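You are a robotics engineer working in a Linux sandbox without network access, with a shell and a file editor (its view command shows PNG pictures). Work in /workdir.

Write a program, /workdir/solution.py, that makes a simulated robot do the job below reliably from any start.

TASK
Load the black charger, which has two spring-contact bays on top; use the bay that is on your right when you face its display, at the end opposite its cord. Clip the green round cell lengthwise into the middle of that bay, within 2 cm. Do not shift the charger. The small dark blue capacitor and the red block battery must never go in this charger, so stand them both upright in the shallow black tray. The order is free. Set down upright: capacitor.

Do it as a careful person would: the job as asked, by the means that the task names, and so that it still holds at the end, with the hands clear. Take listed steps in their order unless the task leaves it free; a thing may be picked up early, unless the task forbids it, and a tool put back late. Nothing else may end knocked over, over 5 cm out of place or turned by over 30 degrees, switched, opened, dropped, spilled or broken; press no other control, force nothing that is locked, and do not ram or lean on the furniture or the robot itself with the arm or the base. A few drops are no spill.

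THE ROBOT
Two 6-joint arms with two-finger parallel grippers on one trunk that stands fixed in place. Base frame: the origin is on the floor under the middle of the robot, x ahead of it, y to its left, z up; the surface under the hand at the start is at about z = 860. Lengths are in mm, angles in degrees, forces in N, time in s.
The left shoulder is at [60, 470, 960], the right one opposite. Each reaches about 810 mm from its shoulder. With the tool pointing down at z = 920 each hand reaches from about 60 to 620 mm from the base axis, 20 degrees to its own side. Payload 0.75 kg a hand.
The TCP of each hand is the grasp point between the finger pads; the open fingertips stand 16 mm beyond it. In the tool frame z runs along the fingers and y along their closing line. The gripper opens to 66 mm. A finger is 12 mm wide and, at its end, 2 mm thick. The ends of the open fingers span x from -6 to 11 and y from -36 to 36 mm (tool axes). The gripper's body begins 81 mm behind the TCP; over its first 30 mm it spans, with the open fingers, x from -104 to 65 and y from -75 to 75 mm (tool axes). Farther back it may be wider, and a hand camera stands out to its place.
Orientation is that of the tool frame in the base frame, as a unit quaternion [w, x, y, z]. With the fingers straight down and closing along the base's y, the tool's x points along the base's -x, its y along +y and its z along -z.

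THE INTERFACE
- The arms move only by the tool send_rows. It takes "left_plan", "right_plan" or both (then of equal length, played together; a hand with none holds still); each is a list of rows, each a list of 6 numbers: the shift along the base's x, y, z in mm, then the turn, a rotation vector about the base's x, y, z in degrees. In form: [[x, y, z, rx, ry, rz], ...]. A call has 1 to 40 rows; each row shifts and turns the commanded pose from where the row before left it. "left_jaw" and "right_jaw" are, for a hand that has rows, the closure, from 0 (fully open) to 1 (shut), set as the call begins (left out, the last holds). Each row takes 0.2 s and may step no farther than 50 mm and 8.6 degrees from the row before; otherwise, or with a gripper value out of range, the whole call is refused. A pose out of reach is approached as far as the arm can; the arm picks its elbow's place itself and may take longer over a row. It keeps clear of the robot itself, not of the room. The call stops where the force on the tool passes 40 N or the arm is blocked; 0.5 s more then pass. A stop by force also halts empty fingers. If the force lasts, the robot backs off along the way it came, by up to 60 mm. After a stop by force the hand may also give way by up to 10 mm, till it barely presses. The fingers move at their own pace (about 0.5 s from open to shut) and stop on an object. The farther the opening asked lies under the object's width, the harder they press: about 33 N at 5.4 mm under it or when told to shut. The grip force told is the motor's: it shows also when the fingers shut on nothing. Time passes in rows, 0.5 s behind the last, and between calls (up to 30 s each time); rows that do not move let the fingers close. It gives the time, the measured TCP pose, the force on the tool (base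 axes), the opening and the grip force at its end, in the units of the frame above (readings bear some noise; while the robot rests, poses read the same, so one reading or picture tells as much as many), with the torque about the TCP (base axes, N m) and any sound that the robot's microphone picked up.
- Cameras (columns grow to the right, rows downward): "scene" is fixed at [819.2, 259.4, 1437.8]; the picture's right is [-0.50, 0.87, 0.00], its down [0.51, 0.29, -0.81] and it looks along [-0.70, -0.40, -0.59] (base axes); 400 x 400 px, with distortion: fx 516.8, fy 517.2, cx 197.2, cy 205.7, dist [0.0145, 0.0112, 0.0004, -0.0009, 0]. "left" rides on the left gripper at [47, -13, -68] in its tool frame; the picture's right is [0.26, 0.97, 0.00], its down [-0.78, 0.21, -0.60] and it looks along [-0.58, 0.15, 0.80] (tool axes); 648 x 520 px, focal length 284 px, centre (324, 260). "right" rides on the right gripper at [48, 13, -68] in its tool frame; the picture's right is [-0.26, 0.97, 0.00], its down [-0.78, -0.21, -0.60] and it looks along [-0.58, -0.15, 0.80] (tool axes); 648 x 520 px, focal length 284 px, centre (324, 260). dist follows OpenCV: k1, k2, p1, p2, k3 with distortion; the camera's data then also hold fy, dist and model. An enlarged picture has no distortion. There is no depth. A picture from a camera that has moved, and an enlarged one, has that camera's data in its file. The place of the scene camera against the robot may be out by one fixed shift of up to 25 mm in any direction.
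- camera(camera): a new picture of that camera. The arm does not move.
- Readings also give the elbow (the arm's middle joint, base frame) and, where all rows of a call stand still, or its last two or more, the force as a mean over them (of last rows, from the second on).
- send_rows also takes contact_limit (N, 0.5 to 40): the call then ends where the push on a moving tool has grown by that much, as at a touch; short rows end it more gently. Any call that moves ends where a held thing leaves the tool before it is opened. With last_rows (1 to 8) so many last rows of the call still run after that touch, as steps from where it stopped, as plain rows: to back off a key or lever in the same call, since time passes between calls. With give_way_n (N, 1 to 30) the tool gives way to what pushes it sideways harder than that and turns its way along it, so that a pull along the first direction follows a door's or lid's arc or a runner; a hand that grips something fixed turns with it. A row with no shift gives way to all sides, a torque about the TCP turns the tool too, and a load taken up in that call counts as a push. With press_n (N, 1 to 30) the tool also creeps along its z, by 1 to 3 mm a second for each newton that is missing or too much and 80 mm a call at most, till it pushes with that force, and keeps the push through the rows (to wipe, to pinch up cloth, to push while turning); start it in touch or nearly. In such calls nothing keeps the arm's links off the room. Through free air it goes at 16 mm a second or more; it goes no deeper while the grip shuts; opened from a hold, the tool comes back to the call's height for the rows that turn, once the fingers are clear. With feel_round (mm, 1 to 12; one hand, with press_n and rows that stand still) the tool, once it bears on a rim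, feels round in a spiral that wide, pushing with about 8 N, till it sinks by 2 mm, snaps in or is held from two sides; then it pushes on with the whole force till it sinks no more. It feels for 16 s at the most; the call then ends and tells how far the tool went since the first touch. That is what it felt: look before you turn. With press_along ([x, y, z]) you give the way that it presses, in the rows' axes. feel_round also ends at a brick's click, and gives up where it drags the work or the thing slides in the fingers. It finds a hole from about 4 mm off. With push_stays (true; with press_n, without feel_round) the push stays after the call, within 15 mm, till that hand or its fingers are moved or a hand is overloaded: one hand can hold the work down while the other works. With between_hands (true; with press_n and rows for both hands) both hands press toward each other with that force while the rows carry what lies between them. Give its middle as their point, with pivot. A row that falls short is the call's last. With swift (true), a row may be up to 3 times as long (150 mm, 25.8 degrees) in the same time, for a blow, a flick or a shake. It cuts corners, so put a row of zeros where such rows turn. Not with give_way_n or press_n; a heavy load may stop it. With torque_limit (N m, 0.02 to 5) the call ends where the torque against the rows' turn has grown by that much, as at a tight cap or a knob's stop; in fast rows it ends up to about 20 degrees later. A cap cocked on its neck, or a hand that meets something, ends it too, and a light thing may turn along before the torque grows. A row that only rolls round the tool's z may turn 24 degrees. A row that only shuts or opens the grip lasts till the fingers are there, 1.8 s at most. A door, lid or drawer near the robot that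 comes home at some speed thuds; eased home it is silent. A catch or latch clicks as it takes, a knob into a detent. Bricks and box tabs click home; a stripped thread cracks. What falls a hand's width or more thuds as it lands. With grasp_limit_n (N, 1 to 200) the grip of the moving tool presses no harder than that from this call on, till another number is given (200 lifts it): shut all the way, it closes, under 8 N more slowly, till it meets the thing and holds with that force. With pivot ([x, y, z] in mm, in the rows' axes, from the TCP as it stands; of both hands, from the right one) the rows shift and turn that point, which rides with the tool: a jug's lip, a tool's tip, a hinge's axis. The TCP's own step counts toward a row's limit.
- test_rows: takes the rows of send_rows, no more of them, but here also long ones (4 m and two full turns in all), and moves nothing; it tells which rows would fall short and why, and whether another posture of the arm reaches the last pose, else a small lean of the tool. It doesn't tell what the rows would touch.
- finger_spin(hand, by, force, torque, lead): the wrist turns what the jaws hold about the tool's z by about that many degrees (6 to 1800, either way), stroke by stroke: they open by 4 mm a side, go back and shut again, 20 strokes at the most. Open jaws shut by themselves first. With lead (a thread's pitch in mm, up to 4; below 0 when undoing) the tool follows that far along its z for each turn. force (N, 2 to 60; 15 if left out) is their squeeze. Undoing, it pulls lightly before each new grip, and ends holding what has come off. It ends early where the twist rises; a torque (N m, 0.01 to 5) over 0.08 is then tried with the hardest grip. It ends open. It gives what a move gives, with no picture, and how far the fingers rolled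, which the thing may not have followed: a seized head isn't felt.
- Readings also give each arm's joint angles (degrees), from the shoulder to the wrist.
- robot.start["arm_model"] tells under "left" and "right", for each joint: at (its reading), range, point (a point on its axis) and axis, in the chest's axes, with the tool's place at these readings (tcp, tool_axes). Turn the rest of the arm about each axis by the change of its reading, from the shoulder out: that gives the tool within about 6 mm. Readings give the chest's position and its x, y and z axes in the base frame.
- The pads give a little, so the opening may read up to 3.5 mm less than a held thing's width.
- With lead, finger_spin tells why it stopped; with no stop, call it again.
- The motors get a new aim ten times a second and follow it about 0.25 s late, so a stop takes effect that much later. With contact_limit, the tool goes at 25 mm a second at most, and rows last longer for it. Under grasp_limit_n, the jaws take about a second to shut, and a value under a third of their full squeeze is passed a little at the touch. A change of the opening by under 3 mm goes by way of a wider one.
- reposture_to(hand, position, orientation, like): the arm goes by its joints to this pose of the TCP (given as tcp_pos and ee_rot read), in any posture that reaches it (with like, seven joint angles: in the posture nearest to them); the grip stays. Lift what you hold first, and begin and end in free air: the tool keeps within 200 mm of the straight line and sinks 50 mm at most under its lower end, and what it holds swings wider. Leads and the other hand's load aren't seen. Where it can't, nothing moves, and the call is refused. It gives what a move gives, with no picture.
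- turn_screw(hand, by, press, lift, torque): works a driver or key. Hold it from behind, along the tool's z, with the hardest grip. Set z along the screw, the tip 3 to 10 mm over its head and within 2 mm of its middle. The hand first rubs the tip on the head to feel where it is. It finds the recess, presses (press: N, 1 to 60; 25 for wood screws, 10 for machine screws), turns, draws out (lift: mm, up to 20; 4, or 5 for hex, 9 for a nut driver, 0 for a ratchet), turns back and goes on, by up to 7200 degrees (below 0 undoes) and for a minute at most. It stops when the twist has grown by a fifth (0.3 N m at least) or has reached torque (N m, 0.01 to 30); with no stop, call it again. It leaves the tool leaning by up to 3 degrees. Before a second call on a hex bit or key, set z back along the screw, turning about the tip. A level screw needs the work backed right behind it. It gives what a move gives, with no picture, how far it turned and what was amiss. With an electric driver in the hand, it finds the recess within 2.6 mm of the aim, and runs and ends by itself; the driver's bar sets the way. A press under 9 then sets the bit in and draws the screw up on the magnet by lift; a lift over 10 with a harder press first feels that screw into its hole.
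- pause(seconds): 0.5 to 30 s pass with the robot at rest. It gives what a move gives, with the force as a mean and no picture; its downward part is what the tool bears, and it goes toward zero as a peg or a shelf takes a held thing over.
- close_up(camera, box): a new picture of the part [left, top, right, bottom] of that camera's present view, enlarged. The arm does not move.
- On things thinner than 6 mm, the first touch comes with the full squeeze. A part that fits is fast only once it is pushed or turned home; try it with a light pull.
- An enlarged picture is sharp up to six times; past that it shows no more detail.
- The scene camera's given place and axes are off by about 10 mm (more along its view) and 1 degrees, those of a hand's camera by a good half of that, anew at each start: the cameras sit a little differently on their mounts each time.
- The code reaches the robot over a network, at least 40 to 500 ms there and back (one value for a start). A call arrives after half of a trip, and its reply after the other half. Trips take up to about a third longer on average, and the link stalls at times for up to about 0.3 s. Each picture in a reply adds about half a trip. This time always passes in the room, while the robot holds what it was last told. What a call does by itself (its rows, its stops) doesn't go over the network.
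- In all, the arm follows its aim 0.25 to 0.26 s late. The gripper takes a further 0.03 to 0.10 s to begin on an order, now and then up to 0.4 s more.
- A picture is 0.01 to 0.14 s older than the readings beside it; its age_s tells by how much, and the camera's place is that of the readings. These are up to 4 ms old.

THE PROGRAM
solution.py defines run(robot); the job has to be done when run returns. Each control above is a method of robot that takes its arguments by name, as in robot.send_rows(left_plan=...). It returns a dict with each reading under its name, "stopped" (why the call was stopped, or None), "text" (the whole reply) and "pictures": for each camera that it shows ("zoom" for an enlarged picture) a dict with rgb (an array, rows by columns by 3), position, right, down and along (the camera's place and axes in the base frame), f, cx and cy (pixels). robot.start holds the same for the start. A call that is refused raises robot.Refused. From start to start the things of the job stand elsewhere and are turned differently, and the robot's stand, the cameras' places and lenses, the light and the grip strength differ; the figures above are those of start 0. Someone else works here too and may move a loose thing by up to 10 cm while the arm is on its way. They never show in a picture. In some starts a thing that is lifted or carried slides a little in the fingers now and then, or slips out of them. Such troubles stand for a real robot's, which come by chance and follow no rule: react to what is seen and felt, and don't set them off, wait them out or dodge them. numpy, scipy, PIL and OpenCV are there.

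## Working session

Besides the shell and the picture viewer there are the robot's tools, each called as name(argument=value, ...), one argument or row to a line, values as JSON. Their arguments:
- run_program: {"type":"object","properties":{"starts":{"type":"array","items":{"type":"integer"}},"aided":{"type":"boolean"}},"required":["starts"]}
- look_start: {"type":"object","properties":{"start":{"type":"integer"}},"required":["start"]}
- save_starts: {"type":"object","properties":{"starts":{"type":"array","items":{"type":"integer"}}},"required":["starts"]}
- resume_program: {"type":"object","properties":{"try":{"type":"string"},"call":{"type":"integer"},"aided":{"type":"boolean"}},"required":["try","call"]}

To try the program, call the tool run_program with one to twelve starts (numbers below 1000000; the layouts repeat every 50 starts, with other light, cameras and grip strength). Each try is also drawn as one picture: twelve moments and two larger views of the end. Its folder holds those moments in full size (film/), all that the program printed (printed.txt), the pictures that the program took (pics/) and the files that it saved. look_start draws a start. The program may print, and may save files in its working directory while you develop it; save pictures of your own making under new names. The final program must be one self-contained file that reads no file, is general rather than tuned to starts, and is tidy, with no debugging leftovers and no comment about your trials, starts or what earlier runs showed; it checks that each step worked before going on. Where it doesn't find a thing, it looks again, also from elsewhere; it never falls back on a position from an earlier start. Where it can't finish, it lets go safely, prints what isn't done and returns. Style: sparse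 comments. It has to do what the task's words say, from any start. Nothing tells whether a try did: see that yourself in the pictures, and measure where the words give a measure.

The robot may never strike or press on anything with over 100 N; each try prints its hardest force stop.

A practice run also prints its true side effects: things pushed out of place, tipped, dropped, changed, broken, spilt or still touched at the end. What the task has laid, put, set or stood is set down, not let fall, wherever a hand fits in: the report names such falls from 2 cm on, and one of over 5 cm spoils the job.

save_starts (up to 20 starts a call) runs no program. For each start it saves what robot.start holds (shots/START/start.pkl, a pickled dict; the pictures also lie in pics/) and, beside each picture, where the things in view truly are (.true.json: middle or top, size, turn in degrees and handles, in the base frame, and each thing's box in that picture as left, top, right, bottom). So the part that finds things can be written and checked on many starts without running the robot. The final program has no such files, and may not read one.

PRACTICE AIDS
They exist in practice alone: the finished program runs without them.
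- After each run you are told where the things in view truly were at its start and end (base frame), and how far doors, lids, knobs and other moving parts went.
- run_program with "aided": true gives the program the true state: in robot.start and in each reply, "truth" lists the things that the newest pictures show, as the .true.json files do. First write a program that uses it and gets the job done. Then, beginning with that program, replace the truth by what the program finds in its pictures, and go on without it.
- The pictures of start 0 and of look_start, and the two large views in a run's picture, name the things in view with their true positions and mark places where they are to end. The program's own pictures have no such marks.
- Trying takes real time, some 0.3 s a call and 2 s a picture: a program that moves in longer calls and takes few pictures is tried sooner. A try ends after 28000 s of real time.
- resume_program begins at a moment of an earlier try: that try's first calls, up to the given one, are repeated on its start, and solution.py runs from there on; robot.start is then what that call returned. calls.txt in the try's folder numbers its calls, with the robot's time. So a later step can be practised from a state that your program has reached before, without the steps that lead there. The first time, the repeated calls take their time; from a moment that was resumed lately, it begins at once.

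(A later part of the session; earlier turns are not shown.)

```bash
cd /workdir; ls -la . dev src runs; cat src/10_geom.py src/20_view.py
```

```text
.:
total 40
drwxr-xr-x  8 agent agent 4096 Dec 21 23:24 .
drwxr-xr-x 22 root  root  4096 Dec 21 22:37 ..
drwxr-xr-x  2 agent agent 4096 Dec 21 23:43 dev
drwxr-xr-x  2 agent agent 4096 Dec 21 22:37 pics
drwxr-xr-x 11 agent agent 4096 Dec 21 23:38 runs
drwxr-xr-x 42 agent agent 4096 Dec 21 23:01 shots
-rw-r--r--  1 agent agent 4185 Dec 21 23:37 solution.py
drwxr-xr-x  2 agent agent 4096 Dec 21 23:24 src
drwxr-xr-x  3 agent agent 4096 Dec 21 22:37 start0

dev:
total 11076
drwxr-xr-x 2 agent agent    4096 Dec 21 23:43 .
drwxr-xr-x 8 agent agent    4096 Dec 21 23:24 ..
-rw-r--r-- 1 agent agent     858 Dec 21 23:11 a1.py
-rw-r--r-- 1 agent agent    1224 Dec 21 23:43 a10.py
-rw-r--r-- 1 agent agent    1221 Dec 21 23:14 a2.py
-rw-r--r-- 1 agent agent    1238 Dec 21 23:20 a3.py
-rw-r--r-- 1 agent agent    4585 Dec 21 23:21 a4.py
-rw-r--r-- 1 agent agent    2410 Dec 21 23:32 a5.py
-rw-r--r-- 1 agent agent    2318 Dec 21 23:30 a6.py
-rw-r--r-- 1 agent agent    1571 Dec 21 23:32 a7.py
-rw-r--r-- 1 agent agent     800 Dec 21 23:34 a8.py
-rw-r--r-- 1 agent agent    1929 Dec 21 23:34 a9.py
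-rw-r--r-- 1 agent agent    1391 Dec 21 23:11 base.py
-rw-r--r-- 1 agent agent    3152 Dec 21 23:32 charger.py
-rw-r--r-- 1 agent agent     446 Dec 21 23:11 e2.py
-rw-r--r-- 1 agent agent    1685 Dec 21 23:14 e3.py
-rw-r--r-- 1 agent agent    1238 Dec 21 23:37 e4.py
-rw-r--r-- 1 agent agent  119256 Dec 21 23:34 err.pkl
-rw-r--r-- 1 agent agent     893 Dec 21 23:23 fing.pkl
-rw-r--r-- 1 agent agent    1556 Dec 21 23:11 kin.py
-rw-r--r-- 1 agent agent     675 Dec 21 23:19 logs.py
-rw-r--r-- 1 agent agent 2746974 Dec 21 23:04 m1.png
-rw-r--r-- 1 agent agent 2602667 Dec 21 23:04 m2.png
-rw-r--r-- 1 agent agent 2687420 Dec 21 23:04 m3.png
-rw-r--r-- 1 agent agent     443 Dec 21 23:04 mont.py
-rw-r--r-- 1 agent agent     667 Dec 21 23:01 summ.py
-rw-r--r-- 1 agent agent     716 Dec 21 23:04 summ2.py
-rw-r--r-- 1 agent agent 3067951 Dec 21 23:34 t.png
-rw-r--r-- 1 agent agent     634 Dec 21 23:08 tile.py

runs:
total 44
drwxr-xr-x 11 agent agent 4096 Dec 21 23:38 .
drwxr-xr-x  8 agent agent 4096 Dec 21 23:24 ..
drwxr-xr-x  4 agent agent 4096 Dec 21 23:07 003_start0
drwxr-xr-x  4 agent agent 4096 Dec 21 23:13 004_start0
drwxr-xr-x  4 agent agent 4096 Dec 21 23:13 004_start3
drwxr-xr-x  4 agent agent 4096 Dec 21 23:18 005_start0
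drwxr-xr-x  4 agent agent 4096 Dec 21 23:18 005_start19
drwxr-xr-x  4 agent agent 4096 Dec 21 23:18 005_start5
drwxr-xr-x  4 agent agent 4096 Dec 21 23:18 005_start6
drwxr-xr-x  4 agent agent 4096 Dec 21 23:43 006_start2
drwxr-xr-x  4 agent agent 4096 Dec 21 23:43 006_start9

src:
total 20
drwxr-xr-x 2 agent agent 4096 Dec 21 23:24 .
drwxr-xr-x 8 agent agent 4096 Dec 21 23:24 ..
-rw-r--r-- 1 agent agent 2187 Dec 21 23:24 10_geom.py
-rw-r--r-- 1 agent agent 7837 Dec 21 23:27 20_view.py
"""Clips the green cell into the charger's right bay and stands the capacitor and the block battery in the tray."""
import itertools

import cv2
import numpy as np
from scipy.spatial.transform import Rotation

X, Y, Z = np.eye(3)
TABLE = 860.0
HANDS = ("left", "right")


class Trouble(Exception):
    pass


# ---------------------------------------------------------------- geometry

def unit(v):
    v = np.asarray(v, float)
    return v / np.maximum(np.linalg.norm(v, axis=-1, keepdims=True), 1e-12)


def turn(degrees):
    """Rotation matrix of a rotation vector in degrees."""
    v = np.radians(np.asarray(degrees, float))
    x, y, z = unit(v)
    angle, k = np.linalg.norm(v), np.array([[0, -z, y], [z, 0, -x], [-y, x, 0]])
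    return np.eye(3) + np.sin(angle) * k + (1 - np.cos(angle)) * k @ k


def turn_of(matrix):
    return Rotation.from_matrix(matrix).as_rotvec(degrees=True)


def angle_between(a, b):
    return np.degrees(np.arccos(np.clip(unit(a) @ unit(b), -1, 1)))


def turn_between(a, b):
    return turn(unit(np.cross(a, b)) * angle_between(a, b))


def heading(v):
    return np.degrees(np.arctan2(v[1], v[0]))


class Pose:
    def __init__(self, p=(0, 0, 0), R=np.eye(3)):
        self.p, self.R = np.array(p, float), np.array(R, float)

    def __matmul__(self, other):
        return Pose(self.R @ other.p + self.p, self.R @ other.R)

    def __call__(self, points):
        return np.asarray(points, float) @ self.R.T + self.p

    def inverse(self):
        return Pose(-self.R.T @ self.p, self.R.T)

    def moved(self, shift=(0, 0, 0), degrees=(0, 0, 0)):
        return Pose(self.p + shift, turn(degrees) @ self.R)

    def step_to(self, other):
        return np.r_[other.p - self.p, turn_of(other.R @ self.R.T)]


def box_corners(low, high):
    return np.array(list(itertools.product(*zip(low, high))), float)


def ring(radius, z, count=24):
    a = np.linspace(0, 2 * np.pi, count, endpoint=False)
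    return np.c_[radius * np.cos(a), radius * np.sin(a), np.full(count, z)]


def rounded_rectangle(half_x, half_y, radius, z):
    arc = ring(radius, z, 16) @ turn(Z * 11.25).T
    return arc + np.sign(arc) * [half_x - radius, half_y - radius, 0]


# ---------------------------------------------------------------- pictures

TABLE_TINT = np.exp([0.16, 0.0, -0.30])
MIXES = {"grey": (-2.0, 0, 1.5), "green": (-2.0, 2.0, 0), "red": (2.0, -2.0, 0),
         "blue": (-2.2, 0, 2.2), "light": (0.33, 0.33, 0.33)}


def table_colour(rgb):
    """Median colour of the tan bench top in a picture."""
    log = np.log(rgb[::3, ::3].astype(np.float32) + 6)
    a, b = log[..., 0] - log[..., 1], log[..., 1] - log[..., 2]
    tan = (a > 0.02) & (a < 0.35) & (b > 0.14) & (b < 0.55) & (log[..., 1] > 4.2)
    return np.exp(np.median(log[tan], axis=0)) if tan.mean() > 0.03 else None


class View:
    """A picture, white-balanced on the bench top, with its camera's pose."""

    def __init__(self, picture, pose, table):
        self.pose, self.f = pose, picture["f"]
        self.centre = np.array([picture["cx"], picture["cy"]], float)
        rgb = picture["rgb"]
        if "dist" in picture:
            lens = np.array([[self.f, 0, self.centre[0]], [0, self.f, self.centre[1]], [0, 0, 1]])
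            rgb = cv2.undistort(rgb, lens, np.array(picture["dist"], float))
        seen = table_colour(rgb)
        level = table[1] if seen is None else seen[1]
        gain = TABLE_TINT * table[1] / table / level
        self.rgb = (cv2.GaussianBlur(rgb.astype(np.float32), (0, 0), 0.8) + 6) * gain.astype(np.float32)
        self.size = np.array(rgb.shape[1::-1])
        self.hidden = np.zeros(rgb.shape[:2], np.uint8)

    def project(self, points):
        v = (np.asarray(points, float) - self.pose.p) @ self.pose.R
        return v[..., :2] / np.maximum(v[..., 2:], 1.0) * self.f + self.centre

    def ray(self, pixels):
        v = (np.asarray(pixels, float) - self.centre) / self.f
        return np.concatenate([v, np.ones_like(v[..., :1])], axis=-1) @ self.pose.R.T

    def on_level(self, pixels, z):
        ray = self.ray(pixels)
        return self.pose.p + ray * (z - self.pose.p[2]) / np.minimum(ray[..., 2:], -1e-3)

    def scale(self, point):
        """Pixels per mm at a point."""
        return self.f / max((point - self.pose.p) @ self.pose.R[:, 2], 1.0)

    def channel(self, name):
        return self.rgb @ np.float32(MIXES[name])

    def mask(self, name):
        red, green, blue = np.moveaxis(np.log(self.rgb), -1, 0)
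        a, b = red - green, green - blue
        return {"green": lambda: (a < -0.2) & (b > 0.08) & (b < 0.75),
                "red": lambda: (a > 0.55) & (b < 0.55),
                "blue": lambda: (b < -0.14) & (a > -0.22) & (a < 0.15) & (green < -0.35),
                "grey": lambda: ((a + b < 0.24) | (green < -0.95)) & (a < 0.3) & (a > -0.15) & (b > -0.2),
                "bench": lambda: (a > -0.02) & (a < 0.4) & (a + b > 0.24) & (green > -0.9)}[name]()

    def sample(self, image, pixels, outside=np.nan):
        xy = np.float32(pixels - 0.5)
        return cv2.remap(np.float32(image), xy[..., 0], xy[..., 1], cv2.INTER_LINEAR, borderValue=outside)

    def sees(self, points):
        pixels = self.project(np.atleast_2d(points))
        return self.sample(self.hidden, pixels[None], 1)[0] == 0

    def fill(self, image, points, margin=0.0):
        hull = cv2.convexHull(np.int32(np.clip(self.project(points), -4000, 4000)))
        cv2.fillConvexPoly(image, hull, 1)
        if margin >= 0.5:
            cv2.polylines(image, [hull], True, 1, int(2 * margin))
        return image

    def hide(self, points, margin=0.0):
        self.fill(self.hidden, points, margin)

    def level_grid(self, low, high, z, step):
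        x, y = np.meshgrid(np.arange(low[0], high[0], step), np.arange(low[1], high[1], step))
        return np.dstack([x, y, np.full_like(x, z, dtype=float)])


def along(a, b, channel, inside, spacing=3.0, trim=1.0):
    """Sample points on a straight edge; the channel is high towards `inside`, or has any step if that is None."""
    a, b = np.array(a, float), np.array(b, float)
    length, way = np.linalg.norm(b - a), unit(b - a)
    count = max(1, round((length - 2 * trim) / spacing))
    return [(a + way * (trim + (length - 2 * trim) * (i + 0.5) / count), way, channel, inside) for i in range(count)]


def outline(points, eye, channel, spacing=3.0):
    """Sample points on the outline of a convex body as seen from `eye`."""
    middle = points.mean(axis=0)
    view = (points - eye) @ turn_between(Z, unit(middle - eye))
    hull = points[cv2.convexHull(np.float32(1000 * view[:, :2] / view[:, 2:]), returnPoints=False)[:, 0]]
    return [sample for a, b in zip(hull, np.roll(hull, 1, axis=0)) for sample in along(a, b, channel, middle, spacing, 0)]


def find_edges(view, pose, samples, reach, least):
    """For each sample, the nearest strong step across its edge: model points, normals, pixels found, number visible."""
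    points, ways = (np.array([s[i] for s in samples]) for i in (0, 1))
    signed = np.array([s[3] is not None for s in samples])
    inside = np.array([s[0] if s[3] is None else s[3] for s in samples])
    channels = np.array([s[2] for s in samples])
    pixels = view.project(pose(points))
    normals = unit(view.project(pose(points + 0.1 * ways)) - pixels) @ [[0, -1], [1, 0]]
    normals[np.sum(normals * (view.project(pose(points + 0.02 * (inside - points))) - pixels), axis=1) > 0] *= -1
    offsets = np.arange(-reach - 2, reach + 2.01, 0.5)
    lines = pixels[:, None] + offsets[None, :, None] * normals[:, None]
    profile = np.zeros(lines.shape[:2], np.float32)
    for name in set(channels):
        profile[channels == name] = view.sample(view.channel(name), lines[channels == name])
    profile[view.sample(view.hidden, lines, 1) > 0] = np.nan
    steps, offsets = profile[:, :-6] - profile[:, 6:], offsets[3:-3]
    visible = np.isfinite(steps[:, len(offsets) // 2])
    steps = np.nan_to_num(np.where(signed[:, None], steps, np.abs(steps)))
    score = np.sqrt(np.maximum(steps, 0)) * (1 - 0.4 * (offsets / offsets[-1]) ** 2)
    best = score.argmax(axis=1)
    peak = steps[np.arange(len(best)), best]
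    weight = np.maximum(steps - 0.6 * peak[:, None], 0) * (np.abs(offsets - offsets[best, None]) <= 2.5)
    found = pixels + normals * (weight @ offsets / np.maximum(weight.sum(axis=1), 1e-9))[:, None]
    good = visible & (peak > least) & (best > 0) & (best < len(offsets) - 1)
    return points[good], normals[good], found[good], visible.sum()


class Fit:
    def __init__(self, pose, share=0.0, count=0, information=np.zeros((6, 6))):
        self.pose, self.share, self.count, self.information = pose, share, count, information


def fit_edges(view, pose, model, spread, reaches, least=0.1):
    """Moves a model onto the picture's edges; `spread` is the doubt in its pose (mm, degrees), `reaches` in mm."""
    start, prior = pose, np.diag(1 / np.square(spread)) if np.ndim(spread) == 1 else np.linalg.inv(spread)
    for reach in reaches:
        reach = max(reach * view.scale(pose.p), 2.0)
        points, normals, found, visible = find_edges(view, pose, model(pose.inverse()(view.pose.p)), reach, least)
        if len(points) < 8:
            return Fit(start)
        for width in (max(reach / share, 1.0) for share in (1, 1.5, 2, 3, 4)):
            def miss(trial):
                return np.sum((view.project(trial(points)) - found) * normals, axis=1)
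            error = miss(pose)
            slopes = np.array([miss(pose.moved(d[:3], d[3:])) - error for d in 0.01 * np.eye(6)]).T / 0.01
            weight = 1 / (1 + (error / width) ** 2) ** 2 / (3 + width)
            information = slopes.T @ (slopes * weight[:, None])
            step = -np.linalg.solve(information + prior, slopes.T @ (weight * error) + prior @ start.step_to(pose))
            pose = pose.moved(step[:3], step[3:])
    count = int(np.sum(np.abs(error) < max(1.5, 0.35 * view.scale(pose.p))))
    return Fit(pose, count / max(visible, 1), count, information)
```

```bash
cd /workdir; cat dev/kin.py dev/base.py dev/e4.py dev/a10.py
```

```text
import numpy as np
from scipy.spatial.transform import Rotation as Rot
def R_of(q): return Rot.from_quat([q[1],q[2],q[3],q[0]]).as_matrix()
def expm(v):
    a=np.linalg.norm(v)
    if a<1e-12: return np.eye(3)
    x,y,z=np.asarray(v)/a; K=np.array([[0,-z,y],[z,0,-x],[-y,x,0]])
    return np.eye(3)+np.sin(a)*K+(1-np.cos(a))*K@K
def logm(R): return Rot.from_matrix(R).as_rotvec()
class Kin:
    def __init__(s,start,h):
        m=start['arm_model'][h]; k=[0,1,3,4,5,6]
        c=np.array(start['chest position']); A=np.array(start['chest axes']).T
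        s.at=np.array(m['at'])[k]; s.pt=np.array(m['point'])[k]@A.T+c; s.ax=np.array(m['axis'])[k]@A.T
        s.ax/=np.linalg.norm(s.ax,axis=1)[:,None]
        s.p=A@np.array(m['tcp'])+c; s.R=Rot.from_matrix(A@np.array(m['tool_axes']).T).as_matrix(); s.rng=np.array(m['range'])[k]
    def fk(s,q,jac=False):
        R=np.eye(3); t=np.zeros(3); ax=[]; pt=[]
        for i in range(6):
            ax.append(R@s.ax[i]); pt.append(R@s.pt[i]+t)
            E=expm(s.ax[i]*np.radians(q[i]-s.at[i]))
            t=t+R@(s.pt[i]-E@s.pt[i]); R=R@E
        p=R@s.p+t; R=R@s.R
        if not jac: return p,R
        ax=np.array(ax); J=np.vstack([np.cross(ax,p-np.array(pt)).T,ax.T])*np.pi/180
        return p,R,J
    def ik(s,p,R,q):
        q=np.array(q,float)
        for i in range(40):
            p1,R1,J=s.fk(q,True); e=np.r_[p-p1,200*logm(R@R1.T)]; J[3:]*=200
            if np.abs(e).max()<1e-3: break
            d=np.linalg.solve(J.T@J+1e-3*np.eye(6),J.T@e); q+=d*min(1,15/np.abs(d).max())
        return q

import pickle
LOG=[]
DOWN=expm([0,np.pi,0])
def rx(a): return expm([np.radians(a),0,0])
def ry(a): return expm([0,np.radians(a),0])
def rz(a): return expm([0,0,np.radians(a)])
np.set_printoptions(precision=2,suppress=True,linewidth=170)
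class Dev:
    def __init__(s,robot):
        s.robot=robot; s.last=robot.start; s.K={h:Kin(robot.start,h) for h in('left','right')}
        s.cmd={h:[np.array(robot.start[h+'_tcp_pos']),R_of(robot.start[h+'_ee_rot'])] for h in s.K}
        LOG.append(('start',{},dict(robot.start),{}))
    def call(s,name,**k):
        r=getattr(s.robot,name)(**k)
        if 'left_tcp_pos' in r: s.last=r
        LOG.append((name,k,dict(r),{h:(s.qc(h),s.q(h)) for h in s.K}))
        return r
    def q(s,h):
        q=np.array(s.last[h+'_joint angles'])[[0,1,3,4,5,6]]
        return q
    def qc(s,h): return s.K[h].ik(*s.cmd[h],s.q(h))
    def go(s,h,p,R,jaw=None,step=25,still=0,**k):
        p0,R0=s.cmd[h]
        d=np.array(p)-p0; rv=np.degrees(logm(R@R0.T))
        n=int(max(1,np.ceil(np.linalg.norm(d)/step),np.ceil(np.linalg.norm(rv)/7)))
        kw={h+'_plan':[[float(x) for x in np.r_[d/n,rv/n]]]*n+[[0]*6]*still}
        if jaw is not None: kw[h+'_jaw']=jaw
        s.cmd[h]=[np.array(p,float),R]
        return s.call('send_rows',**kw,**k)
    def goq(s,h,q,**k): return s.go(h,*s.K[h].fk(q),**k)
    def save(s): pickle.dump(LOG,open('log.pkl','wb'))
def run(robot):
    d=Dev(robot); rng=np.random.default_rng(int(robot.start['left_tcp_pos'][0]*10))
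    out=[]
    for h,o in(('left','right'),('right','left')):
        s=1 if h=='left' else -1
        d.go(o,[260,-400*s,1080],DOWN)
        n=0
        while n<16:
            P=np.array([rng.uniform(250,500),s*rng.uniform(-60,380),rng.uniform(1000,1080)])
            R=rz(rng.uniform(-110,110))@ry(rng.uniform(-35,25))@rx(rng.uniform(-12,12))@DOWN
            W=P-R[:,2]*200
            if not 380<np.linalg.norm(W-[60,470*s,960])<580: continue
            n+=1
            d.go(h,P,R); q0=d.qc(h); sg=rng.choice([-1,1],6)
            for x in(-1,1):
                d.goq(h,q0+x*sg*np.array([1,2.5,2,2,2,2]),still=1)
                r=d.last; q=d.K[h].ik(np.array(r[h+'_tcp_pos']),R_of(r[h+'_ee_rot']),d.q(h))
                out.append((h,0,q,d.qc(h),x*sg,r[h+'_force']))
            if n in(3,9):
                qq=d.qc(h)
                for i in range(14):
                    qq=qq+sg*0.1; d.goq(h,qq)
                    r=d.last; q=d.K[h].ik(np.array(r[h+'_tcp_pos']),R_of(r[h+'_ee_rot']),d.q(h))
                    out.append((h,i+1,q,d.qc(h),sg,r[h+'_force']))
    pickle.dump((dict(robot.start),out),open('fr.pkl','wb'))
import sys,pickle,glob; sys.path.insert(0,'dev')
from kin import *
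np.set_printoptions(precision=2,suppress=True,linewidth=170)
rows=[]
def load_terms(K,q):
    p,R,J=K.fk(q,True); J=J*180/np.pi; w=p-R[:,2]*200
    f=lambda c:-(J[:3]+np.cross(J[3:].T,c-p).T)[2]/100
    return f(w),f(w+R[:,2]*100)-f(w),f(w-R[:,0]*100)-f(w)
for f in sorted(glob.glob('runs/006_*/fr.pkl')):
    S,out=pickle.load(open(f,'rb'))
    for h,i,q,qc,sg,F in out:
        K=Kin(S,h)
        if i==0: rows.append((f+h,q,q-qc,sg,load_terms(K,q),np.linalg.norm(F)))
    for h in('left',):
        a=np.array([(o[2]-o[3])*o[4] for o in out if o[0]==h and o[1]>0][:14]); print(f,h); print(a.T)
for key in sorted({r[0] for r in rows})+['all']:
  print(key)
  R=[r for r in rows if key in(r[0],'all')]; q=np.array([r[1] for r in R]); e=np.array([r[2] for r in R]); sg=np.array([r[3] for r in R]); T=np.array([r[4] for r in R])
  for j in range(6):
    g=T[:,:,j]; A=np.c_[np.ones(len(e)),g,sg[:,j],sg[:,j]*abs(g[:,0]+g[:,1])]
    if j==1: A=np.c_[A,np.sin(np.radians(q[:,1]+11.3))]
    c=np.linalg.solve(A.T@A+1e-3*np.eye(A.shape[1]),A.T@e[:,j]); print('  ',j,c,'rms %.2f'%(A@c-e[:,j]).std())
print(sorted((round(r[5]),round(r[1][2])) for r in rows)[-8:])
```

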